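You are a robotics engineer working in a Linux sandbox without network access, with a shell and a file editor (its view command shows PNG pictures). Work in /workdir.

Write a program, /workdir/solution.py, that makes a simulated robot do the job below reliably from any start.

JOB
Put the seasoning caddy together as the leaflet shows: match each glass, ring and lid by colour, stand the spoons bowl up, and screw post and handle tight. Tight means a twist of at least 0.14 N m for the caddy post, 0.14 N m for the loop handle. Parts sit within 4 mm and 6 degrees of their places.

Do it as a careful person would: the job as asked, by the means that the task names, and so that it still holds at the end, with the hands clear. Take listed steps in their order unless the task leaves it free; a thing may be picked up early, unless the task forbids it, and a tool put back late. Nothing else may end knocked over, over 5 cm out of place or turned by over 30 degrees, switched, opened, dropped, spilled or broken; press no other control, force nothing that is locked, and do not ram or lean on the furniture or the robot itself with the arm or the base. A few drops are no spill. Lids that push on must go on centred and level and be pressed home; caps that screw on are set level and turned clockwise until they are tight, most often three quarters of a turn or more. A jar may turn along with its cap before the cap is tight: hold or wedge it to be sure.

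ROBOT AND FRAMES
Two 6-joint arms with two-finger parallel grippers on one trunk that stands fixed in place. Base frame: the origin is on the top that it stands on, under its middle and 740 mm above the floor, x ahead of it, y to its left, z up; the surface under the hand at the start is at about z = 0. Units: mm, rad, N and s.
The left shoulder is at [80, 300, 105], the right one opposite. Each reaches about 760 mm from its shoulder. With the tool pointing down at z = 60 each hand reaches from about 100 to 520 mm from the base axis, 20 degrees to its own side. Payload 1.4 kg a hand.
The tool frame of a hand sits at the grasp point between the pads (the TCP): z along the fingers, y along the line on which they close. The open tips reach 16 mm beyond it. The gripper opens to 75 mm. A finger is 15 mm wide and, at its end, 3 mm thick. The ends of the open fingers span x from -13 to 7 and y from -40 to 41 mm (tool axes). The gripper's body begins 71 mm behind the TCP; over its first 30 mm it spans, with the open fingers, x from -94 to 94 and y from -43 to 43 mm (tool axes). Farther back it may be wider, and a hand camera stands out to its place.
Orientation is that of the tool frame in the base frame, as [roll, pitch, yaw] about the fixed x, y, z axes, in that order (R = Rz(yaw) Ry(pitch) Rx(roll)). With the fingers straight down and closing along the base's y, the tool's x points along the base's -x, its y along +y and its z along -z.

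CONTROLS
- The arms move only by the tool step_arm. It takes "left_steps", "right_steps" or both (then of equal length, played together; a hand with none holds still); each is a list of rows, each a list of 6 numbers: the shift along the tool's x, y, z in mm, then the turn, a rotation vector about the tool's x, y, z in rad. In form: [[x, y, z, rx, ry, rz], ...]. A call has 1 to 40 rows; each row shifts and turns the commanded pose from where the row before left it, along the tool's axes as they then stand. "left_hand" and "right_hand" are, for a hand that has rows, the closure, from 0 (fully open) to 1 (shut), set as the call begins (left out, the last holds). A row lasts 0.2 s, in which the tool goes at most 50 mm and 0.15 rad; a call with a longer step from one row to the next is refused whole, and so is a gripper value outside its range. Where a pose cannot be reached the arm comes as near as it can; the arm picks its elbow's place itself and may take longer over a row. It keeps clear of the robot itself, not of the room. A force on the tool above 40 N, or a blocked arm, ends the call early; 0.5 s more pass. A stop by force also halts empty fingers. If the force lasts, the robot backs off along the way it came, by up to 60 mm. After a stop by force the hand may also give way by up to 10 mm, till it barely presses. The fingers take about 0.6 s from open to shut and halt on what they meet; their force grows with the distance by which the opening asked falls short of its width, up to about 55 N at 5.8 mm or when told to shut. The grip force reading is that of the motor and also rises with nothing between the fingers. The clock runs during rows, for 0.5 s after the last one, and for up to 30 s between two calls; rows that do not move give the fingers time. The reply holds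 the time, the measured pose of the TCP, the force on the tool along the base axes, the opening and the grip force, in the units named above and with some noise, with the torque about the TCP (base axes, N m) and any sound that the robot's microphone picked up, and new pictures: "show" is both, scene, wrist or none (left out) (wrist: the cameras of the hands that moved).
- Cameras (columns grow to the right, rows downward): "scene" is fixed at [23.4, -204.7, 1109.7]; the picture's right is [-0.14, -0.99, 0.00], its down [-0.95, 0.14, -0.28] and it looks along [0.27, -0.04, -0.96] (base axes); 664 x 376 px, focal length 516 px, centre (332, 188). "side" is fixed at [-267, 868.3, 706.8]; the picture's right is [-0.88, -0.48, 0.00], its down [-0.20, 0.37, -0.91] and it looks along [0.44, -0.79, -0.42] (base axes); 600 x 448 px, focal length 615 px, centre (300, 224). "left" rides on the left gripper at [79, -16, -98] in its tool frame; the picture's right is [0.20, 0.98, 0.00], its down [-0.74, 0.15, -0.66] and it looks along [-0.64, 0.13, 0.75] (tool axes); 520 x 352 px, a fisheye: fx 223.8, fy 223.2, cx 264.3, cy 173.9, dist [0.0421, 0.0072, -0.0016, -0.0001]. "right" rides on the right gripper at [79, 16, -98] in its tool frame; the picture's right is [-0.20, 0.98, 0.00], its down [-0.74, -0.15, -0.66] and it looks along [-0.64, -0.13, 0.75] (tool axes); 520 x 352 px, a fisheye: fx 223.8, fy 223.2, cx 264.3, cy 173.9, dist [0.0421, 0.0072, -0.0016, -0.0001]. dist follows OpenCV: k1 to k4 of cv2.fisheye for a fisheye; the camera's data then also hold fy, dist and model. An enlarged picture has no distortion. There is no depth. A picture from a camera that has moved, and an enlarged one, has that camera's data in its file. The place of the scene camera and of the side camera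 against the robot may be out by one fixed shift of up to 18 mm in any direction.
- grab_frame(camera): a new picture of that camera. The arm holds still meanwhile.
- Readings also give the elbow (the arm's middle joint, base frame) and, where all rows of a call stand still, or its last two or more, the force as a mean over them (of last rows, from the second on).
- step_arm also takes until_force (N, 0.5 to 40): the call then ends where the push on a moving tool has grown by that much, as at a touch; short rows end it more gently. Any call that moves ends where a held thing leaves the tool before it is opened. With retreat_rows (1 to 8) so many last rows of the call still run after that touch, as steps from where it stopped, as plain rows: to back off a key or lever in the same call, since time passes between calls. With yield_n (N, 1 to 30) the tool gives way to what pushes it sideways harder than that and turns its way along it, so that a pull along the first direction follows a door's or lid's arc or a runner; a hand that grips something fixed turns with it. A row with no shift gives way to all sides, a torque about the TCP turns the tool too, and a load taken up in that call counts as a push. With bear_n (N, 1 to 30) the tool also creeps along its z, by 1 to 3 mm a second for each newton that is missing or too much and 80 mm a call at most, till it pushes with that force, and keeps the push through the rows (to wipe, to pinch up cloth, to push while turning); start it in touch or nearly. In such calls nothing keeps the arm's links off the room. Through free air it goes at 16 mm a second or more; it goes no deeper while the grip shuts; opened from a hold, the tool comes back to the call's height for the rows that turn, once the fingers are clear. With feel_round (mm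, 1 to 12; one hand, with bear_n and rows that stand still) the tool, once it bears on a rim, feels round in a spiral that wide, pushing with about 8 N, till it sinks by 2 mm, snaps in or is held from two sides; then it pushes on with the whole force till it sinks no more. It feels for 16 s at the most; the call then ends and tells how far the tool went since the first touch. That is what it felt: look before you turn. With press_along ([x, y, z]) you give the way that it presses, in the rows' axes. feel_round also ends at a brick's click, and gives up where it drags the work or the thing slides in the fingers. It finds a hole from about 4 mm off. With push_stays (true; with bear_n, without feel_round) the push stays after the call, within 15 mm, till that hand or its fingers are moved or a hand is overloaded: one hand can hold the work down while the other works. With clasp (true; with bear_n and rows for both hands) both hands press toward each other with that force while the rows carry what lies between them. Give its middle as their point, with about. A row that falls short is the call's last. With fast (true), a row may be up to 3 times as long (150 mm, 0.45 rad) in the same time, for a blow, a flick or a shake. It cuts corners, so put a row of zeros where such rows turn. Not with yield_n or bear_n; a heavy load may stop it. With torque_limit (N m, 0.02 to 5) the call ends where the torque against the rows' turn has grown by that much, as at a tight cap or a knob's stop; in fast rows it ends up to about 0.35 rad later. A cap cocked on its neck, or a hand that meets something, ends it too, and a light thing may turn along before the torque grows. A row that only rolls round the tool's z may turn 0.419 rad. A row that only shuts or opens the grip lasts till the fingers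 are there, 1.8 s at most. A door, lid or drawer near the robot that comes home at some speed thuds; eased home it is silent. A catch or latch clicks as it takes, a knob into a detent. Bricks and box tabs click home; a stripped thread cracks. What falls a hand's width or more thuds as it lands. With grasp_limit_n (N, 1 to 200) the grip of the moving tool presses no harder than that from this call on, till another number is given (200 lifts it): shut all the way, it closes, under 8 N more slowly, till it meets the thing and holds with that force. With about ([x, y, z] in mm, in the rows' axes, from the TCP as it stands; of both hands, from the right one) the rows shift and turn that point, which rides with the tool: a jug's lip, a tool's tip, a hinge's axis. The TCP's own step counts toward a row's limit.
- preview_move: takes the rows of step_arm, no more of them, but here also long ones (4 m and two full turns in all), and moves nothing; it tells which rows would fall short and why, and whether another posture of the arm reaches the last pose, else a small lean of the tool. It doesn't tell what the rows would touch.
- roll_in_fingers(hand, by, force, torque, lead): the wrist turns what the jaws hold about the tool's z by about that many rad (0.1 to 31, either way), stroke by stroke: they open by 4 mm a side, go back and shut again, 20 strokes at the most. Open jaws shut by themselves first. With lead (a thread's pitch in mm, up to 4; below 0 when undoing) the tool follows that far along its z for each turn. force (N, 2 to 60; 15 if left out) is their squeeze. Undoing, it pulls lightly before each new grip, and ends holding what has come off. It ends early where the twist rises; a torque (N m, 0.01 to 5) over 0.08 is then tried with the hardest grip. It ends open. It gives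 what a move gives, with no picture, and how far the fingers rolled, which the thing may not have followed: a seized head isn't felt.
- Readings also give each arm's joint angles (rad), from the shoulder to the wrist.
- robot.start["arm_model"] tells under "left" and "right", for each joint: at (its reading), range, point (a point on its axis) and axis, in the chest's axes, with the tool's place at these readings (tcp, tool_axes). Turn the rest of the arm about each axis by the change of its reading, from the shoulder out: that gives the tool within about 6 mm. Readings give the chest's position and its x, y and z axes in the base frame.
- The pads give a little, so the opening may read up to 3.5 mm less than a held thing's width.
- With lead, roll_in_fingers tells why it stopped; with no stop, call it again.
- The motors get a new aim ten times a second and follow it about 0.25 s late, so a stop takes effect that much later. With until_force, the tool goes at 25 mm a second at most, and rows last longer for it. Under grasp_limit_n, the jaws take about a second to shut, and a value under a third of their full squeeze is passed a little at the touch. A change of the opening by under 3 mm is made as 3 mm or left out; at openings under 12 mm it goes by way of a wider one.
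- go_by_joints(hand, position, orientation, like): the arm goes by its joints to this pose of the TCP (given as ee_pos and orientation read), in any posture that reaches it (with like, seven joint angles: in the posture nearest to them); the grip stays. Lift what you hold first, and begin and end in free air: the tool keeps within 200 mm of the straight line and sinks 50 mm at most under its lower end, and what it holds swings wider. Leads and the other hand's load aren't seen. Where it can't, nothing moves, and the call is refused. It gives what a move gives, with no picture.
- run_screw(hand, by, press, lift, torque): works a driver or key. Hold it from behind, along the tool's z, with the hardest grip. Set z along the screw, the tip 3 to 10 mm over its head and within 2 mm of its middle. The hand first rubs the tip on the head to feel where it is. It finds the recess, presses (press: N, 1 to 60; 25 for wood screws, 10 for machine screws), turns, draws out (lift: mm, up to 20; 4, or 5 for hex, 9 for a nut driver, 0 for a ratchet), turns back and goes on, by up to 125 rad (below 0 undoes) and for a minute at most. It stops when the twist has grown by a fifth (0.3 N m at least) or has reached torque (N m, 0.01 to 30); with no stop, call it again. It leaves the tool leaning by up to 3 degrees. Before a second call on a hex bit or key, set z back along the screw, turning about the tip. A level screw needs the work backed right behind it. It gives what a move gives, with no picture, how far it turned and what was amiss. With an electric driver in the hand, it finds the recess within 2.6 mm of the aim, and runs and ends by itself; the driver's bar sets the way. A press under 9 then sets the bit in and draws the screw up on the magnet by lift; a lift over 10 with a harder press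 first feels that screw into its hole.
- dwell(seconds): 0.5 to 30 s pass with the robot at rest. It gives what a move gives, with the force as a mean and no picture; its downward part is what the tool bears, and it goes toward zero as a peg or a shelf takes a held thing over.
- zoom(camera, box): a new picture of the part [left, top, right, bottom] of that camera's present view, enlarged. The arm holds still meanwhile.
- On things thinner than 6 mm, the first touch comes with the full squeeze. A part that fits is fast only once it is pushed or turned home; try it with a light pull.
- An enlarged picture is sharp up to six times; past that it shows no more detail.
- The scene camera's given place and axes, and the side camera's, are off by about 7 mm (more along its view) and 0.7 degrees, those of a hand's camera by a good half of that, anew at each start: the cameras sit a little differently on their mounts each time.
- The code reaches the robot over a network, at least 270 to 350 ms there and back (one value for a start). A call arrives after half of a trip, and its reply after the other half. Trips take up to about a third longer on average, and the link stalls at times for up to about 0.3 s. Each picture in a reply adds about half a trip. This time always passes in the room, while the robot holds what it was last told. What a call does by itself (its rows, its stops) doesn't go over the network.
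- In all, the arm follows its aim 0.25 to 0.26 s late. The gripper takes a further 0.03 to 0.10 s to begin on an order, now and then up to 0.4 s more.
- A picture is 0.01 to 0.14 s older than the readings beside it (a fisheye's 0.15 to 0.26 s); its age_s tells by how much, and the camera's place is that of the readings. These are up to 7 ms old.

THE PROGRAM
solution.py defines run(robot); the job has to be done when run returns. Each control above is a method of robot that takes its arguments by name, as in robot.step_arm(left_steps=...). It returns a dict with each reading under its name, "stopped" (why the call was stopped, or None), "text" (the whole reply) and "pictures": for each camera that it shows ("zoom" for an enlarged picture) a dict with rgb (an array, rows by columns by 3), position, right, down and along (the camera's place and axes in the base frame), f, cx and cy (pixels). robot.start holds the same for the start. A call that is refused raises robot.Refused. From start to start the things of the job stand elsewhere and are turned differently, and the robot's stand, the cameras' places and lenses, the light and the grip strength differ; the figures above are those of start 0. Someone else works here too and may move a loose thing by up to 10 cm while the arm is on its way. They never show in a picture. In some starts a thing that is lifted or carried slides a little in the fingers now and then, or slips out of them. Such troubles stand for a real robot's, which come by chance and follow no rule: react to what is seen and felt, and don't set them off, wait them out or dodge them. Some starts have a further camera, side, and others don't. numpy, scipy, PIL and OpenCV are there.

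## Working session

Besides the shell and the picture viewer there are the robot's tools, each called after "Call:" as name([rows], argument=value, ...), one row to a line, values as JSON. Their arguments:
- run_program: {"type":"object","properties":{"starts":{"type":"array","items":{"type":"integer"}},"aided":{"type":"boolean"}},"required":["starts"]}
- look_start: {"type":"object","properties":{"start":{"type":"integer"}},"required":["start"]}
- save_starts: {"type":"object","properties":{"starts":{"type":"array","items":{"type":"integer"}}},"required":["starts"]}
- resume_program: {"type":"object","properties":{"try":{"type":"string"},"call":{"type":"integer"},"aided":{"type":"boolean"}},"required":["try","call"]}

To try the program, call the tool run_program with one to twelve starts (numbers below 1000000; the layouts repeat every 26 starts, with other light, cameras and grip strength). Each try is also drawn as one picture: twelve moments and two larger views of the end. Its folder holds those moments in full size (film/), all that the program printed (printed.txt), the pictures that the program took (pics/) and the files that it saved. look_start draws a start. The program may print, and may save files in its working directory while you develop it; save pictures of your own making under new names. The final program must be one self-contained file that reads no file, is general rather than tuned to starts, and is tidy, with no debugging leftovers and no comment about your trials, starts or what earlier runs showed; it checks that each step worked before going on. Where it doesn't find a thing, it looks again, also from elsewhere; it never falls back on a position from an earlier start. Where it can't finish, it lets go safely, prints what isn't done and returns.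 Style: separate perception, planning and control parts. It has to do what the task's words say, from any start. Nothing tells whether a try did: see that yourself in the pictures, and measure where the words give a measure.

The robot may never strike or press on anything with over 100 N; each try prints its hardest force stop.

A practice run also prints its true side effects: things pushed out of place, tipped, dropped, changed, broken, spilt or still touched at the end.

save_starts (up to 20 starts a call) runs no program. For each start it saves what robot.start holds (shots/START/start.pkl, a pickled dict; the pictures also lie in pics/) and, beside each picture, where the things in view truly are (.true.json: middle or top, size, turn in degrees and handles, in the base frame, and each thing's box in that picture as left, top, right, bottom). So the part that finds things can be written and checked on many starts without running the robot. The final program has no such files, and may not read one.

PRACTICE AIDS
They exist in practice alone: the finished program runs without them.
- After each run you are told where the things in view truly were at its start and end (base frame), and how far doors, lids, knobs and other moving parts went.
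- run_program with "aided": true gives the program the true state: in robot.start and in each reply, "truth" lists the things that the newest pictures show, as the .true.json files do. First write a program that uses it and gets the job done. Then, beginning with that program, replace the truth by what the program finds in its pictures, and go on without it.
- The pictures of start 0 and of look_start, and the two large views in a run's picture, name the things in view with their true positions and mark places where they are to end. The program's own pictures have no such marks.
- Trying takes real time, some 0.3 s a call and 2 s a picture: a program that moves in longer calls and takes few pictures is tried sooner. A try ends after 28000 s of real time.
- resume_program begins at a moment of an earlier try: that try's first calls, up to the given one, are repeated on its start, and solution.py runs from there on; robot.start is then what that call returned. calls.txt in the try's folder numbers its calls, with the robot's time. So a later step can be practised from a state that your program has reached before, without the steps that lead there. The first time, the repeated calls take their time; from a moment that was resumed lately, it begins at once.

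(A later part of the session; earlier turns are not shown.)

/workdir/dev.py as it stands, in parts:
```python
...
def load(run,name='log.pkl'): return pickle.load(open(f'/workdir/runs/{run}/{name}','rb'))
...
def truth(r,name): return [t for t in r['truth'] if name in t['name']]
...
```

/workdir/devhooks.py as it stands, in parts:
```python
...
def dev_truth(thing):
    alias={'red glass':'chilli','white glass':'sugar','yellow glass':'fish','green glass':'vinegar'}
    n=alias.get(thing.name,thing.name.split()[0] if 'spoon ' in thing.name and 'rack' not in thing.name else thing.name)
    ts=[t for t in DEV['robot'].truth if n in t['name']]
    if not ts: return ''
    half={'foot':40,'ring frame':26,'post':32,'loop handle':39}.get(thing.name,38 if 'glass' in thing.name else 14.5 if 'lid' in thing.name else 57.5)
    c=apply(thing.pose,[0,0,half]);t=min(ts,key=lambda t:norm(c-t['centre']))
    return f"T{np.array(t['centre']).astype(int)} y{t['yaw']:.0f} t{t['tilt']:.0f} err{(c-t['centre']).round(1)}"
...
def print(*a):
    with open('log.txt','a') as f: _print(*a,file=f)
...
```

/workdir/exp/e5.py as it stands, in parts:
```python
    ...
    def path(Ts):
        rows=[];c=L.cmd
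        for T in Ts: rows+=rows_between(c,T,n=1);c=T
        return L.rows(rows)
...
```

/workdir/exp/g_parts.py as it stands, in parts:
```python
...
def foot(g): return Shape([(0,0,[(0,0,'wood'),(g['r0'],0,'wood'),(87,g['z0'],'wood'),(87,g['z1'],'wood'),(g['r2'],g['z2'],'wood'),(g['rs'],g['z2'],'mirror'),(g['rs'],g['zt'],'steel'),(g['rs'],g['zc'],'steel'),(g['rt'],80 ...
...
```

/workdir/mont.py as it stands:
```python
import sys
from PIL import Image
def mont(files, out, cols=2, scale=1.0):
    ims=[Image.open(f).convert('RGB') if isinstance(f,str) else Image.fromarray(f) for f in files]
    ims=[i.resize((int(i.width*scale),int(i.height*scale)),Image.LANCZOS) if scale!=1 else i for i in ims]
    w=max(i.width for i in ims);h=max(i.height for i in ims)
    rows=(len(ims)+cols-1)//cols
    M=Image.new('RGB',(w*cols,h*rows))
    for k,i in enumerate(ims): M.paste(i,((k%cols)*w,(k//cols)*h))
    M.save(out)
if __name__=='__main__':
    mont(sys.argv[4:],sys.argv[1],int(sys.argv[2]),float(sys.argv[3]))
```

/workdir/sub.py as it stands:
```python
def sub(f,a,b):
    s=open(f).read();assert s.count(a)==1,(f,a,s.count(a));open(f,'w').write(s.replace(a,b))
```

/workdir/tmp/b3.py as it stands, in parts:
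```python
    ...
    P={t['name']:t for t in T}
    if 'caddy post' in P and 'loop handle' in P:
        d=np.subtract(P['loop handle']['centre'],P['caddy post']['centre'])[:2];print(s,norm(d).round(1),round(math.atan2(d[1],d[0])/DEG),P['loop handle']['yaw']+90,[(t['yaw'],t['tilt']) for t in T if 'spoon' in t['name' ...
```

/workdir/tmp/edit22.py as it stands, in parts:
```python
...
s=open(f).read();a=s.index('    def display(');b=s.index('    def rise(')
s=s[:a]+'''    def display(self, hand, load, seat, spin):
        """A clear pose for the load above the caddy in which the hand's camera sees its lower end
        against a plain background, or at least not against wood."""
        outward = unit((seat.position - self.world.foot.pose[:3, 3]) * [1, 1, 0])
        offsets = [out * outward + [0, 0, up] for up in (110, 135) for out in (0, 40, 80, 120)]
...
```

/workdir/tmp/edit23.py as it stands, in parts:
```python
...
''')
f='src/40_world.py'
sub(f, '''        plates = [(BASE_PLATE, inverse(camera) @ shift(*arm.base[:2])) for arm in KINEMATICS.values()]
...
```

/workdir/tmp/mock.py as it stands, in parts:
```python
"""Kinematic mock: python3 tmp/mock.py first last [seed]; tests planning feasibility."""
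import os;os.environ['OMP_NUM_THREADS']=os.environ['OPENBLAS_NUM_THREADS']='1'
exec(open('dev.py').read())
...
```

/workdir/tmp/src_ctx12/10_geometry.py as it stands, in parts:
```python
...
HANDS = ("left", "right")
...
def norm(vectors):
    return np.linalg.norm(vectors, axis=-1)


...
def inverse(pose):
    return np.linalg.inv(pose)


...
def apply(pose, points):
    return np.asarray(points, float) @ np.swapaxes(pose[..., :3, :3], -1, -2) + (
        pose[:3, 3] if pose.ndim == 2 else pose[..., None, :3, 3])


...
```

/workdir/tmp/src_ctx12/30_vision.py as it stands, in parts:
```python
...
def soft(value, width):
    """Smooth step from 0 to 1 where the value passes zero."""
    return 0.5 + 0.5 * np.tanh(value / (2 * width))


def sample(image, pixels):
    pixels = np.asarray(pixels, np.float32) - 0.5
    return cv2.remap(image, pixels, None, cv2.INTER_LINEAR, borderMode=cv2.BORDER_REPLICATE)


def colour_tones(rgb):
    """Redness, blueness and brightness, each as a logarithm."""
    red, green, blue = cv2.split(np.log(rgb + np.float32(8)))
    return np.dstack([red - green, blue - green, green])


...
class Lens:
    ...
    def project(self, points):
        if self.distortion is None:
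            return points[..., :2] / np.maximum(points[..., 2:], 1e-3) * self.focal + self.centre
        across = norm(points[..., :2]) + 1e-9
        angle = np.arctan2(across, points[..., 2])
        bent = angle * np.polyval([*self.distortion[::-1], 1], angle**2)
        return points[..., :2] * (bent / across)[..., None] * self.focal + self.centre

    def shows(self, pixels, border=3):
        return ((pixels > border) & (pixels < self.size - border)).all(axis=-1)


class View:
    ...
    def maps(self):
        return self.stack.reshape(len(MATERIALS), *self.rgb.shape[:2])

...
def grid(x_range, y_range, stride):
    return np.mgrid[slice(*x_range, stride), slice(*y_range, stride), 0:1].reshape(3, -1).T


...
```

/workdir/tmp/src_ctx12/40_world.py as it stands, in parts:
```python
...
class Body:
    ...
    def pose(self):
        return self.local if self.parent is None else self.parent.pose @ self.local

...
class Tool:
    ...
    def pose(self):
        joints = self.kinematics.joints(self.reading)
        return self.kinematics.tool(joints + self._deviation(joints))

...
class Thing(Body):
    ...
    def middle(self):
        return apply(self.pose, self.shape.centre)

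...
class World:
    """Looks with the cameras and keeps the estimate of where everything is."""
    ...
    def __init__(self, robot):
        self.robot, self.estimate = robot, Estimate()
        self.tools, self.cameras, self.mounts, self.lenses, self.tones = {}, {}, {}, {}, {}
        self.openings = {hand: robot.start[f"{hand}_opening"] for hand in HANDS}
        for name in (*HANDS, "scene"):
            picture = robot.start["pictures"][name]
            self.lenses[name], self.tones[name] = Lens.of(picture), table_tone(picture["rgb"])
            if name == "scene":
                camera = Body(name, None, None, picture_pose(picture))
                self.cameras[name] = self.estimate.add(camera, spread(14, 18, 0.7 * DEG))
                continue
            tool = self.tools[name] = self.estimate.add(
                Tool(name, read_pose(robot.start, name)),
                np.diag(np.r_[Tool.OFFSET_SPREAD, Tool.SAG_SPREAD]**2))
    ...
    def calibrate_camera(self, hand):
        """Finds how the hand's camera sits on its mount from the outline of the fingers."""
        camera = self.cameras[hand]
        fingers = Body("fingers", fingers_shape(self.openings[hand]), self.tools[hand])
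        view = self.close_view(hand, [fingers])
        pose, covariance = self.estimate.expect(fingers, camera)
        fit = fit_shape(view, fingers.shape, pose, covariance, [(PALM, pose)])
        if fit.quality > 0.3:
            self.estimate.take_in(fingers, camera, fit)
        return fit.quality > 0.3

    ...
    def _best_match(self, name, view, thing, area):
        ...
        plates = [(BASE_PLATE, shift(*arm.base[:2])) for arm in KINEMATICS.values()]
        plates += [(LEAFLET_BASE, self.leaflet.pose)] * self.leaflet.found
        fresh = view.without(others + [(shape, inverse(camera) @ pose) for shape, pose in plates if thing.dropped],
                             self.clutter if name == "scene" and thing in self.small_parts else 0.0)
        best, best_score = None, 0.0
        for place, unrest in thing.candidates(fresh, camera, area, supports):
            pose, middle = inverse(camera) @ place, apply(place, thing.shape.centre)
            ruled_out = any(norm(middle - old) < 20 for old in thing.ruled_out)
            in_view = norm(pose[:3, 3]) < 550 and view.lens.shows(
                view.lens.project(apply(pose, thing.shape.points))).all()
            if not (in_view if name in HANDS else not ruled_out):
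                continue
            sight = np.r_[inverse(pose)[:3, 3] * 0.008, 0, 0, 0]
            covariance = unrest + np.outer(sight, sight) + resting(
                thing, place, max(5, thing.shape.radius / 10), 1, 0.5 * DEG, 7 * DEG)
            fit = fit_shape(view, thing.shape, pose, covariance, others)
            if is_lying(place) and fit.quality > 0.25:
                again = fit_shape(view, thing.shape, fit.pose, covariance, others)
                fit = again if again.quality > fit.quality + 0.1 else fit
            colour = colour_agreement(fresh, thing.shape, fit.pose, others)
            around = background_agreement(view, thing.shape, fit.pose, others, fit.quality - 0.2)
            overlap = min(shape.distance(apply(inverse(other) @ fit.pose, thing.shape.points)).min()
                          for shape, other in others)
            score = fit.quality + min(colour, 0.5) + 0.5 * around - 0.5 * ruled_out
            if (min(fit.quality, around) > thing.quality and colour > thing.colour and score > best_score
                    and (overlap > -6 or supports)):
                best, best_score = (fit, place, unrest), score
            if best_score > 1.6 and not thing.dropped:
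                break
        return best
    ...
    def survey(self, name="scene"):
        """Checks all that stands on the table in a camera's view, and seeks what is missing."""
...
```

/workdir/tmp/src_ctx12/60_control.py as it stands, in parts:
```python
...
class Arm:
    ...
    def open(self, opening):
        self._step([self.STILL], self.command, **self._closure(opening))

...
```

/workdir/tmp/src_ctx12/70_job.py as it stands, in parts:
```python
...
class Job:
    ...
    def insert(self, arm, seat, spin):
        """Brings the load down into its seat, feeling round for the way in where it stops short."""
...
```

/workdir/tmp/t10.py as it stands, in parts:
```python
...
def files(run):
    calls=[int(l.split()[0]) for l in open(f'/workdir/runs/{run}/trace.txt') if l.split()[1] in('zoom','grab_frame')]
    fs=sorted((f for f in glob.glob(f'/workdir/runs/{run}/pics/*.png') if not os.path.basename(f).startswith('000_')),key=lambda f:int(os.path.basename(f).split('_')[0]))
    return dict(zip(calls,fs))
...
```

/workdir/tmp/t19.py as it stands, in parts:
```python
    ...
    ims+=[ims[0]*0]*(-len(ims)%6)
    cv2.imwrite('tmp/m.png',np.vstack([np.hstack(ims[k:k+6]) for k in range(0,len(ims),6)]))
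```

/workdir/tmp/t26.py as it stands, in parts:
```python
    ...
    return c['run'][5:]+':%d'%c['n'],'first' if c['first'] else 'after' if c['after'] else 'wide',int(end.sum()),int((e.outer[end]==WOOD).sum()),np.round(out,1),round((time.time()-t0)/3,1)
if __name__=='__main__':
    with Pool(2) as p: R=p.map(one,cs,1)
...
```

```bash
cd /workdir && cat runs/034_start19/pics/007_scene.json | tr -d ' \n' | head -c 500; echo; cat runs/034_start19/pics/003_zoom.json | tr -d ' \n' | head -c 500; echo; ls runs/034_start19/pics | grep png | head -14 | tr '\n' ' '; cat shots/19/pics/000_scene.true.json | tr -d ' \n' | head -c 300; echo; sed -n '/^class Lens/,/^class View/p' src/30_vision.py | head -90; grep -n "def _best_match" -B2 -A22 devhooks.py | cut -c1-200 | head -50
```

```text
{"position":[293.5,236.8,1109.7],"right":[-0.9994,0.0352,0.0],"down":[0.0344,0.9785,-0.2035],"along":[-0.0072,-0.2033,-0.9791],"f":332.6,"cx":332.0,"cy":188.0,"age_s":0.071}
{"position":[76.9,488.8,283.8],"right":[-0.98,-0.1819,-0.0812],"down":[-0.1487,0.3976,0.9055],"along":[-0.1324,0.8993,-0.4166],"f":261.1,"cx":287.4,"cy":194.8,"age_s":0.21}
000_left.png 000_right.png 000_scene.png 000_side.png 003_zoom.png 006_zoom.png 007_scene.png 008_zoom.png 009_zoom.png 010_zoom.png 014_zoom.png 017_zoom.png 023_zoom.png 026_zoom.png {"time_s":0.0,"things":[{"name":"caddyfoot","centre":[322.0,28.0,40.0],"size":[174.0,174.0,80.0],"yaw":-74.0,"tilt":0,"foot_top_z":[0.0,80.0],"box":[296,173,348,224]},{"name":"chilliflakesglass","centre":[489.0,-78.0,38.0],"size":[55.0,55.0,76.0],"yaw":-101.0,"tilt":0,"foot_top_z":[0.0,76.0],"box":[
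class Lens:
    """Pinhole or fisheye projection from camera axes to pixels."""

    def __init__(self, focal, centre, size, distortion=None):
        self.focal, self.centre = np.array(focal, float), np.array(centre, float)
        self.size, self.distortion = np.array(size), distortion

    @classmethod
    def of(cls, picture):
        return cls((picture["f"], picture.get("fy", picture["f"])), (picture["cx"], picture["cy"]),
                   picture["rgb"].shape[1::-1], picture.get("dist"))

    def project(self, points):
        if self.distortion is None:
            return points[..., :2] / np.maximum(points[..., 2:], 1e-3) * self.focal + self.centre
        across = norm(points[..., :2]) + 1e-9
        angle = np.arctan2(across, points[..., 2])
        bent = angle * np.polyval([*self.distortion[::-1], 1], angle**2)
        return points[..., :2] * (bent / across)[..., None] * self.focal + self.centre

    def shows(self, pixels, border=3):
        return ((pixels > border) & (pixels < self.size - border)).all(axis=-1)


class View:
```

```bash
cd /workdir && cat > tmp/t30.py <<'EOF'
"""replay the first survey of final runs: t30.py run,run [thing name to list candidates for]"""
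import os;os.environ['OMP_NUM_THREADS']=os.environ['OPENBLAS_NUM_THREADS']='1'
exec(open('dev.py').read())
import json,glob,pickle,sys,time
NAMES={'caddy foot':'foot','chilli flakes glass':'red glass','sugar glass':'white glass','fish sauce glass':'yellow glass','vinegar glass':'green glass','caddy post':'post'}
def pic(f):
    d=json.load(open(f[:-4]+'.json'));d['rgb']=cv2.imread(f)[...,::-1].copy();return d
class R:
    def __init__(s,run):
        n=int(run.split('start')[1]);s.start=pickle.load(open(f'shots/{n}/start.pkl','rb'))
        s.files=[f for f in sorted(glob.glob(f'runs/{run}/pics/*.png')) if not os.path.basename(f).startswith('000')]
        s.truth={}
        for c in('side','left','right','scene'):
            p=f'shots/{n}/pics/000_{c}.true.json'
            if os.path.exists(p): s.truth.update({NAMES.get(t['name'],t['name']):t for t in json.load(open(p))['things']})
    def zoom(s,camera,box): return {'pictures':{'zoom':pic(s.files.pop(0))}}
    def grab_frame(s,camera): return {'pictures':{camera:pic(s.files.pop(0))}}
def replay(run,watch=None):
    r=R(run);w=World(r)
    for h in HANDS: w.calibrate_camera(h)
    rec={}
    ob=World._best_match
    def bm(self,name,view,thing,area):
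        rec['cur']=thing.name;rec['view']=view;rec.setdefault(thing.name,[]);return ob(self,name,view,thing,area)
    g=globals();oba=g['background_agreement'];oca=g['colour_agreement'];ofs=g['fit_shape']
    def fs(*a):
        f=ofs(*a);rec['fit']=f;return f
    def ca(*a): rec['c']=oca(*a);return rec['c']
    def ba(view,shape,pose,scene,o):
        a=oba(view,shape,pose,scene,o);p=w.cameras['scene'].pose@pose
        rec[rec['cur']].append((p[:2,3].round().astype(int).tolist(),round(float(rec['fit'].quality),2),round(float(rec['c']),2),round(float(a),2)));return a
    g.update(background_agreement=ba,colour_agreement=ca,fit_shape=fs);World._best_match=bm
    t=time.time();w.survey()
    g.update(background_agreement=oba,colour_agreement=oca,fit_shape=ofs);World._best_match=ob
    errs={t.name:(t.middle[:2]-r.truth[t.name]['centre'][:2]) if t.found else None for t in w.things if t.name in r.truth}
    med=np.median([e for e in errs.values() if e is not None],axis=0)
    bad={k:(None if e is None else e.round().tolist()) for k,e in errs.items() if e is None or norm(e-med)>25}
    print(run,'f',round(w.lenses['scene'].focal[0]),'t%.0f'%(time.time()-t),'median',med.round(),'BAD' if bad else '',bad or '',[t.name for t in (w.rack,w.stand,w.leaflet) if not t.found] or '',flush=True)
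    for k in rec:
        if k in bad or watch and watch in k: print('    ',k,r.truth.get(k,{}).get('centre'),rec[k])
    return w,rec
if __name__=='__main__':
    for run in sys.argv[1].split(','):
        for d in sorted(glob.glob('runs/'+run)): w,rec=replay(os.path.basename(d),sys.argv[2] if len(sys.argv)>2 else None)
    cv2.imwrite('tmp/mosaic.png',rec['view'].rgb[...,::-1])
EOF
python3 tmp/t30.py '033*,034_start1[78],034_start2*,034_start19' "green glass" 2>&1 | cut -c1-260
```

```text
033_start13 f 339 t9 median [  3. -14.] BAD {'yellow glass': None} 
     green glass [116.0, -75.0, 38.0] [([119, -87], 0.67, 0.59, 0.66), ([115, -664], 0.29, 0.72, 0.0), ([93, -648], 0.4, 0.63, 0.1), ([550, -762], 0.29, 0.57, 0.02)]
     yellow glass [170.0, 121.0, 38.0] [([173, 108], 0.67, 0.09, 0.72), ([521, -641], 0.19, 0.1, 0.1), ([161, -642], 0.17, 0.09, 0.09), ([504, -625], 0.06, 0.1, 0.16)]
033_start14 f 243 t7 median [3. 6.]   
     green glass [212.0, -146.0, 38.0] [([214, -139], 0.84, 0.67, 0.66)]
033_start15 f 433 t7 median [8. 4.] BAD {'yellow glass': None} 
     green glass [241.0, -186.0, 38.0] [([249, -180], 0.73, 0.64, 0.68), ([166, -655], 0.2, 0.66, 0.0), ([392, -621], 0.26, 0.63, 0.11), ([105, -677], 0.28, 0.72, 0.0)]
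     yellow glass [256.0, 167.0, 38.0] [([261, 173], 0.56, 0.1, 0.65), ([202, -631], 0.14, 0.11, 0.08), ([630, -626], 0.08, 0.12, 0.1), ([100, -629], 0.1, 0.1, 0.09)]
033_start16 f 337 t7 median [-8. -6.]   
     green glass [165.0, -361.0, 38.0] [([160, -367], 0.82, 0.55, 0.67)]
034_start17 f 381 t8 median [ 7. -4.] BAD {'yellow glass': None} 
     green glass [197.0, -156.0, 38.0] [([203, -158], 0.72, 0.55, 0.68), ([226, -668], 0.25, 0.73, 0.0), ([152, -700], 0.32, 0.68, 0.0), ([478, -640], 0.26, 0.72, 0.08)]
     yellow glass [251.0, 220.0, 38.0] [([248, 212], 0.29, 0.36, 0.67), ([247, 212], 0.27, 0.36, 0.66), ([45, -638], 0.26, 0.1, 0.09), ([248, 212], 0.28, 0.36, 0.66)]
034_start18 f 364 t8 median [-7.  5.]   
     green glass [144.0, -162.0, 38.0] [([138, -159], 0.68, 0.5, 0.67), ([226, -672], 0.21, 0.22, 0.0), ([338, -662], 0.15, 0.17, 0.0), ([39, -671], 0.29, 0.18, 0.01)]
034_start20 f 497 t8 median [ 12. -18.]   
     green glass [152.0, -130.0, 38.0] [([162, -148], 0.6, 0.5, 0.7), ([162, -148], 0.59, 0.5, 0.7), ([162, -148], 0.61, 0.5, 0.7), ([132, 78], 0.2, 0.03, 0.64)]
034_start21 f 516 t8 median [13.  1.]   
     green glass [195.0, -208.0, 38.0] [([206, -208], 0.71, 0.56, 0.74), ([291, -658], 0.18, 0.18, 0.0), ([173, -675], 0.17, 0.2, 0.0), ([206, -208], 0.71, 0.56, 0.74)]
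034_start22 f 249 t7 median [19. -4.]   
     green glass [143.0, -137.0, 38.0] [([161, -140], 0.84, 0.69, 0.63)]
034_start23 f 386 t8 median [-5. -6.]   
     green glass [122.0, -91.0, 38.0] [([117, -96], 0.77, 0.51, 0.67)]
034_start24 f 375 t8 median [-2. 10.]   
     green glass [152.0, -172.0, 38.0] [([147, -161], 0.48, 0.49, 0.71), ([147, -161], 0.49, 0.49, 0.71), ([147, -161], 0.47, 0.49, 0.7), ([147, -162], 0.47, 0.49, 0.71)]
034_start19 f 333 t8 median [-3.  2.] BAD {'green glass': [407.0, -591.0]} 
     green glass [188.0, -159.0, 38.0] [([185, -154], 0.77, 0.63, 0.65), ([71, -715], 0.55, 0.83, 0.0), ([596, -750], 0.83, 0.82, 0.63)]
```

```bash
cd /workdir && sed -n '/^def glass_shape/,/^def lid_shape/p' src/20_shapes.py; sed -n '/^def material_maps/,/^class Lens/p' src/30_vision.py | head -50; grep -n "^MATERIALS\|^COLOURS\|= MATERIALS\|range(1[0-9])" src/20_shapes.py; cat > tmp/t31.py <<'EOF'
exec(open('tmp/t30.py').read().split("if __name__")[0])
tiles=[]
for run in ('033_start13','033_start15','034_start17','034_start24','034_start18','034_start21'):
    w,rec=replay(run,'yellow glass');v=rec['view'];r=R(run)
    c=np.array(r.truth['yellow glass']['centre'])+np.r_[w.foot.middle[:2]-r.truth['foot']['centre'][:2],0]
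    u=v.lens.project(apply(inverse(w.cameras['scene'].pose),c)).astype(int)
    crop=v.rgb[u[1]-45:u[1]+45,u[0]-45:u[0]+45];m=v.maps[:,u[1]-45:u[1]+45,u[0]-45:u[0]+45]
    tiles.append(np.vstack([cv2.resize(crop,None,fx=2.5,fy=2.5),cv2.resize((np.dstack([m[RED],m[YELLOW],m[WOOD]])*255).astype(np.uint8),None,fx=2.5,fy=2.5)]))
cv2.imwrite('tmp/m.png',np.hstack(tiles)[...,::-1])
EOF
python3 tmp/t31.py | grep "yellow glass \[" | cut -c1-200
```

```text
def glass_shape(colour):
    filling = FILLINGS[colour]
    return Shape(Lathe([(0, 8.2, filling), (22.4, 8.2, filling), (24.4, 57, filling),
                        (0, 57, filling)]),
                 Lathe([(26.9, 59.2, colour), (27.3, 59.2, colour), (27.3, 73.8, colour),
                        (26.9, 73.8, colour), (26.9, 59.2, colour)]))


def lid_shape(colour):
def material_maps(rgb, table):
    """For each material, how well each pixel's colour fits it."""
    red, blue, bright = cv2.split((colour_tones(rgb) - table).astype(np.float32))
    maps = np.zeros((len(MATERIALS),) + red.shape, np.float32)
    grey = soft(red - 0.12, 0.03) * soft(0.44 - red, 0.04) * soft(0.16 - np.abs(blue), 0.04)
    maps[TABLE] = soft(0.13 - np.abs(red), 0.03) * soft(0.15 - np.abs(blue), 0.04)
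    maps[WOOD] = (soft(red - 0.33, 0.04) * soft(1.05 - red, 0.06) * soft(-blue - 0.1, 0.03)
                  * soft(blue + 0.58, 0.05))
    maps[RED] = soft(red - 0.7, 0.1) * soft(blue + 0.2, 0.05)
    maps[GREEN] = soft(0.05 - red, 0.05) * soft(-blue - 0.22, 0.05)
    maps[YELLOW] = soft(red - 0.2, 0.05) * soft(-blue - 0.55, 0.07) * soft(0.8 - red, 0.06)
    maps[WHITE] = maps[STEEL] = maps[SUGAR] = grey * soft(bright - 0.12, 0.07)
    maps[CHILLI] = soft(red - 0.55, 0.05) * soft(-blue - 0.31, 0.03) * soft(-bright - 0.15, 0.07)
    maps[VINEGAR] = soft(0.33 - red, 0.04) * soft(red + 0.15, 0.06) * soft(-blue - 0.2, 0.04)
    maps[FISH_SAUCE] = (soft(red - 0.34, 0.02) * soft(1.0 - red, 0.06) * soft(blue + 0.31, 0.03)
                        * soft(-bright, 0.07))
    maps[HOLE] = soft(-bright - 0.75, 0.1)
    maps[HAND] = grey * soft(-bright, 0.07)
    return maps


class Lens:
9: STEEL, CHILLI, SUGAR, VINEGAR, FISH_SAUCE, MIRROR) = MATERIALS = range(14)
11:COLOURS = {"red": RED, "white": WHITE, "green": GREEN, "yellow": YELLOW}
     yellow glass [170.0, 121.0, 38.0] [([173, 108], 0.67, 0.09, 0.72), ([521, -641], 0.19, 0.1, 0.1), ([161, -642], 0.17, 0.09, 0.09), ([504, -625], 0.06, 0.1, 0.16)]
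     yellow glass [256.0, 167.0, 38.0] [([261, 173], 0.56, 0.1, 0.65), ([202, -631], 0.14, 0.11, 0.08), ([630, -626], 0.08, 0.12, 0.1), ([100, -629], 0.1, 0.1, 0.09)]
     yellow glass [251.0, 220.0, 38.0] [([248, 212], 0.29, 0.36, 0.67), ([247, 212], 0.27, 0.36, 0.66), ([45, -638], 0.26, 0.1, 0.09), ([248, 212], 0.28, 0.36, 0.66)]
     yellow glass [191.0, 202.0, 38.0] [([189, 210], 0.77, 0.42, 0.63), ([189, 210], 0.77, 0.42, 0.63), ([185, -628], 0.21, 0.12, 0.13), ([77, -644], 0.21, 0.07, 0.01)]
     yellow glass [206.0, 186.0, 38.0] [([199, 189], 0.76, 0.42, 0.63), ([199, 188], 0.76, 0.42, 0.63), ([392, -698], 0.16, 0.16, 0.0), ([466, -693], 0.2, 0.12, 0.01)]
     yellow glass [193.0, 101.0, 38.0] [([204, 102], 0.62, 0.38, 0.72), ([358, -706], 0.17, 0.16, 0.0), ([443, -700], 0.13, 0.13, 0.0), ([595, -638], 0.24, 0.19, 0.21)]
```

View /workdir/tmp/m.png

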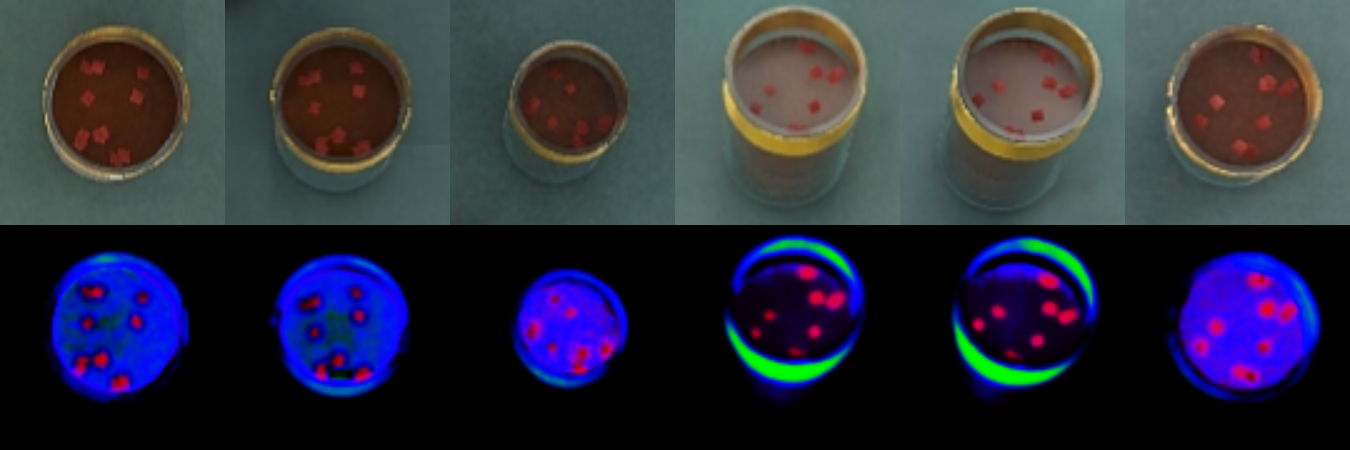

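```bash
cd /workdir && python3 tmp/t30.py '033*,034*' "red glass" 2>&1 | grep "red glass" | cut -c1-230; cat > tmp/t32.py <<'EOF'
"""colour check of each glass model at each glass's place, in hand pictures of final runs"""
exec(open('tmp/t30.py').read().split("if __name__")[0])
EOF
```

```text
     red glass [423.0, -146.0, 38.0] [([171, 104], 0.56, 0.33, 0.73), ([420, -158], 0.8, 0.45, 0.57), ([171, 104], 0.58, 0.33, 0.73), ([420, -158], 0.81, 0.45, 0.57)]
     red glass [437.0, -207.0, 38.0] [([433, -201], 0.82, 0.42, 0.57), ([158, 131], 0.3, 0.15, 0.54), ([475, -227], 0.26, 0.15, 0.65), ([146, 121], 0.43, 0.13, 0.59)]
     red glass [478.0, -162.0, 38.0] [([260, 160], 0.46, 0.28, 0.67), ([485, -156], 0.88, 0.46, 0.62)]
     red glass [388.0, -345.0, 38.0] [([382, -347], 0.81, 0.35, 0.62), ([382, -347], 0.8, 0.35, 0.63), ([382, -347], 0.81, 0.35, 0.62), ([382, -347], 0.83, 0.35, 0.62)]
     red glass [460.0, -148.0, 38.0] [([468, -149], 0.85, 0.41, 0.62), ([465, -173], 0.29, 0.16, 0.6), ([468, -149], 0.86, 0.41, 0.62), ([251, 210], 0.32, 0.08, 0.67)]
     red glass [473.0, -174.0, 38.0] [([466, -167], 0.36, 0.16, 0.68), ([466, -173], 0.54, 0.25, 0.63), ([465, -167], 0.3, 0.16, 0.67), ([466, -173], 0.58, 0.25, 0.62)]
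     red glass [489.0, -78.0, 38.0] [([483, -78], 0.78, 0.43, 0.58), ([261, 185], 0.67, 0.18, 0.75), ([483, -79], 0.78, 0.43, 0.58), ([482, -78], 0.79, 0.43, 0.58)]
     red glass [424.0, -189.0, 38.0] [([430, -208], 0.46, 0.34, 0.62), ([430, -207], 0.42, 0.34, 0.62), ([430, -207], 0.42, 0.34, 0.62), ([430, -208], 0.45, 0.34, 0.62)]
     red glass [435.0, -187.0, 38.0] [([445, -185], 0.73, 0.36, 0.73), ([203, 103], 0.53, 0.02, 0.73), ([445, -185], 0.75, 0.36, 0.73), ([445, -185], 0.73, 0.36, 0.73)]
     red glass [452.0, -189.0, 38.0] [([464, -191], 0.91, 0.33, 0.68), ([198, 63], 0.44, 0.08, 0.61), ([513, -221], 0.27, 0.06, 0.64), ([445, -185], 0.37, 0.15, 0.61)]
     red glass [360.0, -149.0, 38.0] [([351, -155], 0.71, 0.37, 0.62), ([351, -155], 0.68, 0.36, 0.62), ([145, 200], 0.29, 0.09, 0.67), ([351, -155], 0.7, 0.36, 0.62)]
     red glass [388.0, -204.0, 38.0] [([385, -191], 0.48, 0.24, 0.66), ([385, -191], 0.47, 0.24, 0.66), ([385, -191], 0.44, 0.23, 0.67), ([180, 225], 0.22, 0.05, 0.58)]
```

```bash
cd /workdir && cat > tmp/t32.py <<'EOF'
exec(open('tmp/t30.py').read().split("if __name__")[0])
import io,contextlib
rows={'red glass':[],'yellow glass':[]};keep=[]
for d in sorted(glob.glob('runs/03[34]*')):
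    run=os.path.basename(d)
    with contextlib.redirect_stdout(io.StringIO()): w,rec=replay(run)
    v=rec['view'];r=R(run);line=run[-2:];cam=w.cameras['scene'].pose
    off=np.median([t.middle[:2]-r.truth[t.name]['centre'][:2] for t in w.things if t.found and t.name in r.truth],axis=0)
    for name in rows:
        c=np.r_[np.array(r.truth[name]['centre'][:2])+off,57]
        px=v.lens.project(apply(inverse(cam),c+grid((-11,12),(-11,12),1.0)))
        t=sample((colour_tones(v.smooth)-v.table).astype(np.float32),px[None].astype(np.float32))[0]
        line+=f'  {name[0]} {np.median(t,0).round(2)} sd {t.std(0).round(2)}'
        u=px.mean(0).astype(int);rows[name].append(cv2.resize(v.rgb[u[1]-45:u[1]+45,u[0]-45:u[0]+45],None,fx=1.3,fy=1.3))
    print(line)
cv2.imwrite('tmp/m.png',np.vstack([np.hstack(x) for x in rows.values()])[...,::-1])
EOF
python3 tmp/t32.py; sed -n '/^def colour_tones/,/^def material_maps/p' src/30_vision.py
```

```text
13  r [ 0.82 -0.39 -0.59] sd [0.1  0.07 0.21]  y [ 0.87 -0.52 -0.94] sd [0.09 0.11 0.07]
14  r [ 0.74 -0.4  -0.55] sd [0.09 0.1  0.2 ]  y [ 0.78 -0.33 -0.81] sd [0.08 0.06 0.06]
15  r [ 0.79 -0.42 -0.53] sd [0.1  0.07 0.22]  y [ 0.86 -0.54 -0.94] sd [0.09 0.1  0.06]
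16  r [ 0.8  -0.38 -0.8 ] sd [0.11 0.07 0.25]  y [ 0.69 -0.22 -0.73] sd [0.11 0.04 0.06]
17  r [ 0.77 -0.4  -0.57] sd [0.07 0.06 0.18]  y [ 0.73 -0.22 -0.79] sd [0.09 0.03 0.05]
18  r [ 0.77 -0.37 -0.56] sd [0.1  0.09 0.25]  y [ 0.44 -0.06 -0.18] sd [0.13 0.01 0.14]
19  r [ 0.79 -0.37 -0.56] sd [0.09 0.07 0.2 ]  y [ 0.82 -0.38 -0.87] sd [0.08 0.06 0.05]
20  r [ 0.72 -0.43 -0.46] sd [0.1  0.1  0.22]  y [ 0.43 -0.04 -0.14] sd [0.11 0.01 0.11]
21  r [ 0.78 -0.41 -0.61] sd [0.11 0.09 0.25]  y [ 0.69 -0.2  -0.66] sd [0.1  0.03 0.06]
22  r [ 0.72 -0.42 -0.42] sd [0.08 0.12 0.17]  y [ 0.73 -0.28 -0.8 ] sd [0.09 0.03 0.04]
23  r [ 0.79 -0.39 -0.61] sd [0.11 0.09 0.25]  y [ 0.67 -0.2  -0.71] sd [0.13 0.03 0.05]
24  r [ 0.73 -0.43 -0.52] sd [0.1  0.1  0.23]  y [ 0.44 -0.05 -0.16] sd [0.11 0.01 0.1 ]
def colour_tones(rgb):
    """Redness, blueness and brightness, each as a logarithm."""
    red, green, blue = cv2.split(np.log(rgb + np.float32(8)))
    return np.dstack([red - green, blue - green, green])


def table_tone(rgb, otherwise=(-0.28, 0.0, 4.85)):
    """Colour tone of the blue-green table, which serves as the picture's white balance."""
    tones = colour_tones(rgb[::3, ::3].astype(np.float32)).reshape(-1, 3)
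    table = tones[(tones[:, 0] < -0.12) & (tones[:, 0] > -0.6) & (np.abs(tones[:, 1]) < 0.17)]
    return np.median(table, axis=0) if len(table) > 0.06 * len(tones) else np.array(otherwise)


def material_maps(rgb, table):
```

View /workdir/tmp/m.png

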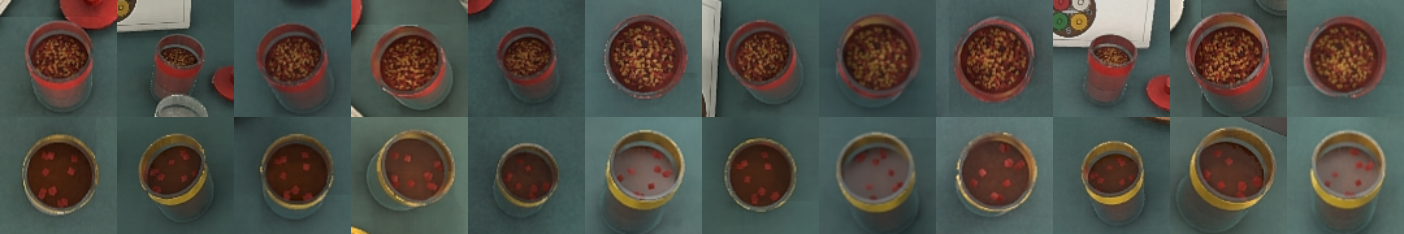

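```bash
cd /workdir && cat > tmp/edit24.py <<'EOF'
from sub import sub
f='src/30_vision.py'
sub(f, '''    """For each material, how well each pixel's colour fits it."""
''', '''    """For each material, how well each pixel's colour fits it. Seen from above, the sauce is as
    brown as the flakes, but darker and smooth."""
''')
sub(f, '''    maps[TABLE] = soft(0.13''', '''    grain = np.sqrt(cv2.blur((bright - cv2.blur(bright, (7, 7)))**2, (5, 5)) + 1e-6)
    flaky = soft(-blue - 0.31, 0.03) * (1 - soft(0.085 - grain, 0.015) * soft(-bright - 0.65, 0.05))
    maps[TABLE] = soft(0.13''')
sub(f, '''    maps[CHILLI] = soft(red - 0.55, 0.05) * soft(-blue - 0.31, 0.03) * soft(-bright - 0.15, 0.07)
''', '''    maps[CHILLI] = soft(red - 0.55, 0.05) * flaky * soft(-bright - 0.15, 0.07)
''')
sub(f, '''    maps[FISH_SAUCE] = (soft(red - 0.34, 0.02) * soft(1.0 - red, 0.06) * soft(blue + 0.31, 0.03)
                        * soft(-bright, 0.07))
''', '''    maps[FISH_SAUCE] = soft(red - 0.34, 0.02) * soft(1.0 - red, 0.06) * (1 - flaky) * soft(-bright, 0.07)
''')
f='src/40_world.py'
sub(f, '''            in_view = norm(pose[:3, 3]) < 550 and view.lens.shows(
                view.lens.project(apply(pose, thing.shape.points))).all()
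            if not (in_view if name in HANDS else not ruled_out):
                continue
''', '''            in_view = view.lens.shows(view.lens.project(apply(pose, thing.shape.points))).mean()
            if (in_view < 1 or norm(pose[:3, 3]) > 550) if name in HANDS else ruled_out:
                continue
''')
sub(f, '''others, fit.quality - 0.2)
''', '''others, (fit.quality - 0.2) * (in_view == 1))
''')
EOF
python3 -c "import sys;sys.path.insert(0,'/workdir');exec(open('tmp/edit24.py').read())"; python3 tmp/t30.py '033*,034*' "red glass" 2>&1 | cut -c1-200 | grep "BAD\|red glass \[\|yellow" ; python3 tmp/t30.py '033*,034_start1*' "yellow glass" 2>&1 | cut -c1-200 | grep "yellow glass \["; sed -n 1,45p tmp/mock.py | cut -c1-220
```

```text
     red glass [423.0, -146.0, 38.0] [([420, -158], 0.8, 0.44, 0.57), ([171, 104], 0.58, 0.18, 0.73), ([420, -158], 0.81, 0.44, 0.57), ([171, 104], 0.6, 0.18, 0.73)]
     red glass [437.0, -207.0, 38.0] [([433, -201], 0.8, 0.42, 0.57), ([475, -226], 0.22, 0.15, 0.65), ([146, 121], 0.42, 0.05, 0.59), ([419, -194], 0.35, 0.18, 0.44)]
     red glass [478.0, -162.0, 38.0] [([485, -156], 0.88, 0.46, 0.62)]
     red glass [388.0, -345.0, 38.0] [([382, -347], 0.81, 0.34, 0.63), ([382, -347], 0.79, 0.35, 0.63), ([382, -347], 0.81, 0.35, 0.62), ([382, -347], 0.81, 0.35, 0.63)]
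034_start17 f 381 t10 median [ 6. -5.] BAD {'yellow glass': None} 
     red glass [460.0, -148.0, 38.0] [([468, -149], 0.86, 0.41, 0.62), ([460, -168], 0.33, 0.2, 0.55), ([468, -149], 0.86, 0.41, 0.62), ([474, -107], 0.08, 0.07, 0.67)]
     yellow glass [251.0, 220.0, 38.0] [([248, 211], 0.31, 0.37, 0.68), ([248, 211], 0.29, 0.37, 0.68), ([45, -639], 0.28, 0.1, 0.09), ([69, -633], 0.2, 0.1, 0.09)]
     red glass [473.0, -174.0, 38.0] [([466, -168], 0.32, 0.17, 0.72), ([466, -173], 0.54, 0.24, 0.63), ([465, -167], 0.3, 0.16, 0.68), ([466, -173], 0.54, 0.25, 0.61)]
     red glass [489.0, -78.0, 38.0] [([483, -79], 0.77, 0.43, 0.58), ([261, 185], 0.67, 0.07, 0.74), ([483, -79], 0.78, 0.43, 0.58), ([482, -78], 0.8, 0.43, 0.58)]
     red glass [424.0, -189.0, 38.0] [([430, -207], 0.44, 0.34, 0.62), ([430, -207], 0.41, 0.34, 0.62), ([430, -208], 0.42, 0.34, 0.62), ([430, -208], 0.42, 0.34, 0.62)]
     red glass [435.0, -187.0, 38.0] [([445, -185], 0.73, 0.36, 0.73), ([203, 103], 0.53, 0.02, 0.73), ([445, -185], 0.73, 0.36, 0.73), ([445, -185], 0.73, 0.36, 0.73)]
     red glass [452.0, -189.0, 38.0] [([464, -191], 0.91, 0.33, 0.68), ([198, 63], 0.44, 0.05, 0.61), ([513, -221], 0.26, 0.06, 0.63), ([445, -185], 0.37, 0.15, 0.61)]
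     red glass [360.0, -149.0, 38.0] [([351, -155], 0.71, 0.36, 0.62), ([351, -155], 0.7, 0.37, 0.62), ([146, 200], 0.31, 0.09, 0.67), ([352, -155], 0.72, 0.36, 0.62)]
     red glass [388.0, -204.0, 38.0] [([385, -191], 0.43, 0.24, 0.67), ([384, -191], 0.44, 0.25, 0.66), ([385, -191], 0.45, 0.23, 0.67), ([180, 225], 0.22, 0.05, 0.58)]
     yellow glass [170.0, 121.0, 38.0] [([172, 109], 0.67, 0.22, 0.72), ([172, 109], 0.66, 0.22, 0.72), ([521, -640], 0.15, 0.1, 0.1), ([172, 109], 0.68, 0.22, 0.72)]
     yellow glass [141.0, 115.0, 38.0] [([145, 121], 0.82, 0.43, 0.59), ([146, 121], 0.84, 0.44, 0.59), ([145, 121], 0.82, 0.43, 0.59), ([502, -426], 0.22, 0.03, 0.85)]
     yellow glass [256.0, 167.0, 38.0] [([261, 173], 0.56, 0.23, 0.65), ([256, 164], 0.24, 0.28, 0.69), ([202, -631], 0.13, 0.11, 0.08), ([630, -626], 0.09, 0.12, 0.1)]
     yellow glass [224.0, 60.0, 38.0] [([212, 53], 0.53, 0.34, 0.62), ([212, 53], 0.52, 0.34, 0.62), ([547, -778], 0.14, 0.14, 0.09), ([490, -781], 0.12, 0.09, 0.07)]
     yellow glass [251.0, 220.0, 38.0] [([248, 211], 0.31, 0.37, 0.68), ([248, 211], 0.29, 0.37, 0.68), ([45, -639], 0.28, 0.1, 0.09), ([69, -633], 0.2, 0.1, 0.09)]
     yellow glass [206.0, 186.0, 38.0] [([201, 188], 0.78, 0.42, 0.63), ([200, 189], 0.76, 0.42, 0.63), ([393, -699], 0.18, 0.16, 0.0), ([492, -686], 0.4, 0.35, 0.0)]
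     yellow glass [264.0, 187.0, 38.0] [([263, 187], 0.56, 0.4, 0.72), ([263, 187], 0.53, 0.39, 0.72), ([565, -579], 0.15, 0.1, 0.09), ([186, -575], 0.15, 0.13, 0.08)]
"""Kinematic mock: python3 tmp/mock.py first last [seed]; tests planning feasibility."""
import os;os.environ['OMP_NUM_THREADS']=os.environ['OPENBLAS_NUM_THREADS']='1'
exec(open('dev.py').read())
import traceback
LAY=pickle.load(open('tmp/layouts.pkl','rb'));_print=print;LOG=[]
def print(*a): LOG.append(' '.join(str(x) for x in a))
def checkpoint(l): pass
class Mock:
    class Refused(Exception): pass
    def __init__(s,start):
        s.start=start;s.pose={h:read_pose(start,h) for h in HANDS};s.open={h:75. for h in HANDS};s.clock=0;s.job=None;s.worst=99;s.note=''
    def step_arm(s,**kw):
        h='left' if 'left_steps' in kw else 'right';stopped=None;text='';job=s.job;arm=job.arms[h];poses=[]
        if h+'_hand' in kw: s.open[h]=75*(1-kw[h+'_hand'])
        for r in kw[h+'_steps']:
            s.pose[h]=s.pose[h]@twist(r);s.clock+=max(.2,norm(np.array(r[:3]))/25*('until_force' in kw));poses.append(s.pose[h])
            k=KINEMATICS[h];q=k.joints(s.pose[h])
            if np.minimum(q-k.LOW,k.HIGH-q).min()<-.003 or pose_distance(k.tool(q),s.pose[h])>1: text='out of reach'
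        if kw.get(h+"_hand")==1 and arm.load is not None: s.open[h]=arm.grip.width-1
        if 'torque_limit' in kw and s.step.part.pose[2,3]-s.step.seat.position[2]<.3:
            s.pose[h]=poses[0];poses=poses[:1];stopped='twist asked';text='now the measured'
        if s.open[h]>0 or arm.load is not None:
            k=KINEMATICS[h];true=k.tool(k.joints(np.array(poses))+arm.tool.errors[:6])
            g=job.planner.clearance(h,true,s.open[h],job.planner.obstacles(s.step.part if s.step else None)).min()
            if g<s.worst and s.step:
                s.worst=g;obs=[t for t in job.world.things if t.found and t is not (s.step.part if s.step else None) and t.chain()[-1].parent is None]
                p=true[job.planner.clearance(h,true,s.open[h],[(t.shape,t.pose) for t in obs]).argmin()];cen,rad=hand_spheres(s.open[h])
                d=[(t.shape.distance(apply(inverse(t.pose)@p,cen))-rad,t.name) for t in obs];d,name=min(d,key=lambda x:x[0].min())
                fn=[f.name for f in traceback.extract_stack() if '70_job' in f.filename][-1]
                s.note=f'({fn} {name} {cen[d.argmin()].round().astype(int)} h{heading_of(p)/DEG:.0f})' if d.min()<g+.5 else f'({fn} own)'
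        s.clock+=.9
        out={'stopped':stopped,'text':text}
        for x in HANDS: out.update({x+'_ee_pos':s.pose[x][:3,3],x+'_orientation':Rotation.from_matrix(s.pose[x][:3,:3]).as_euler('xyz'),x+'_opening':s.open[x],x+'_contact_force':[0,0,0],x+'_wrist_torque':[0,0,0],x+'_fing
        return out
def fill(w,lay,rng,jit):
    T=lay['things'];get=lambda n:[t for t in T if n in t['name']]
    P=lambda t,yaw=0:shift(*t['centre'][:2])@turn('z',yaw)
    put=lambda th,p,par=None:w.put(th,par,p,spread(.1),ON_TABLE)
    put(w.foot,shift(*rng.normal(size=2)*jit*.3)@P(get('foot')[0]));f=get('ring frame')[0];put(w.frame,P(f,(f['yaw']+rng.normal()*jit*.3)*DEG));put(w.leaflet,lay['leaflet'])
    for c,n in dict(red='chilli',white='sugar',yellow='fish',green='vinegar').items():
        put(w.glasses[c],P(get(n)[0]));put(w.lids[c],P(get(c+' lid')[0]))
    a,b=(np.array(get(n)[0]['centre'][:2]) for n in ('post','handle'));put(w.stand,shift(*(a+b)/2)@turn('z',math.atan2(*(b-a)[::-1])))
    S=sorted(get('spoon'),key=lambda t:t['centre'][0]);a,b=(np.array(S[k]['centre'][:2]) for k in (0,3));put(w.rack,shift(*(a+b)/2)@turn('z',math.atan2(*(b-a)[::-1])))
    w.seek('scene',None)
def nudge(job,thing,rng,far=100):
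```

```bash
cd /workdir; cmp solution.py tmp/solution_v1.py && echo same; wc -l solution.py src/*; diff -r src tmp/src_ctx12 | head -80
```

```text
same
  2600 solution.py
   199 src/10_geometry.py
   263 src/20_shapes.py
   394 src/30_vision.py
   568 src/40_world.py
   599 src/50_plan.py
   175 src/60_control.py
   403 src/70_job.py
  5201 total
diff -r src/30_vision.py tmp/src_ctx12/30_vision.py
31,32c31
<     """For each material, how well each pixel's colour fits it. Seen from above, the sauce is as
<     brown as the flakes, but darker and smooth."""
---
>     """For each material, how well each pixel's colour fits it."""
36,37d34
<     grain = np.sqrt(cv2.blur((bright - cv2.blur(bright, (7, 7)))**2, (5, 5)) + 1e-6)
<     flaky = soft(-blue - 0.31, 0.03) * (1 - soft(0.085 - grain, 0.015) * soft(-bright - 0.65, 0.05))
45c42
<     maps[CHILLI] = soft(red - 0.55, 0.05) * flaky * soft(-bright - 0.15, 0.07)
---
>     maps[CHILLI] = soft(red - 0.55, 0.05) * soft(-blue - 0.31, 0.03) * soft(-bright - 0.15, 0.07)
47c44,45
<     maps[FISH_SAUCE] = soft(red - 0.34, 0.02) * soft(1.0 - red, 0.06) * (1 - flaky) * soft(-bright, 0.07)
---
>     maps[FISH_SAUCE] = (soft(red - 0.34, 0.02) * soft(1.0 - red, 0.06) * soft(blue + 0.31, 0.03)
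>                         * soft(-bright, 0.07))
diff -r src/40_world.py tmp/src_ctx12/40_world.py
420,421c420,422
<             in_view = view.lens.shows(view.lens.project(apply(pose, thing.shape.points))).mean()
<             if (in_view < 1 or norm(pose[:3, 3]) > 550) if name in HANDS else ruled_out:
---
>             in_view = norm(pose[:3, 3]) < 550 and view.lens.shows(
>                 view.lens.project(apply(pose, thing.shape.points))).all()
>             if not (in_view if name in HANDS else not ruled_out):
431c432
<             around = background_agreement(view, thing.shape, fit.pose, others, (fit.quality - 0.2) * (in_view == 1))
---
>             around = background_agreement(view, thing.shape, fit.pose, others, fit.quality - 0.2)
```

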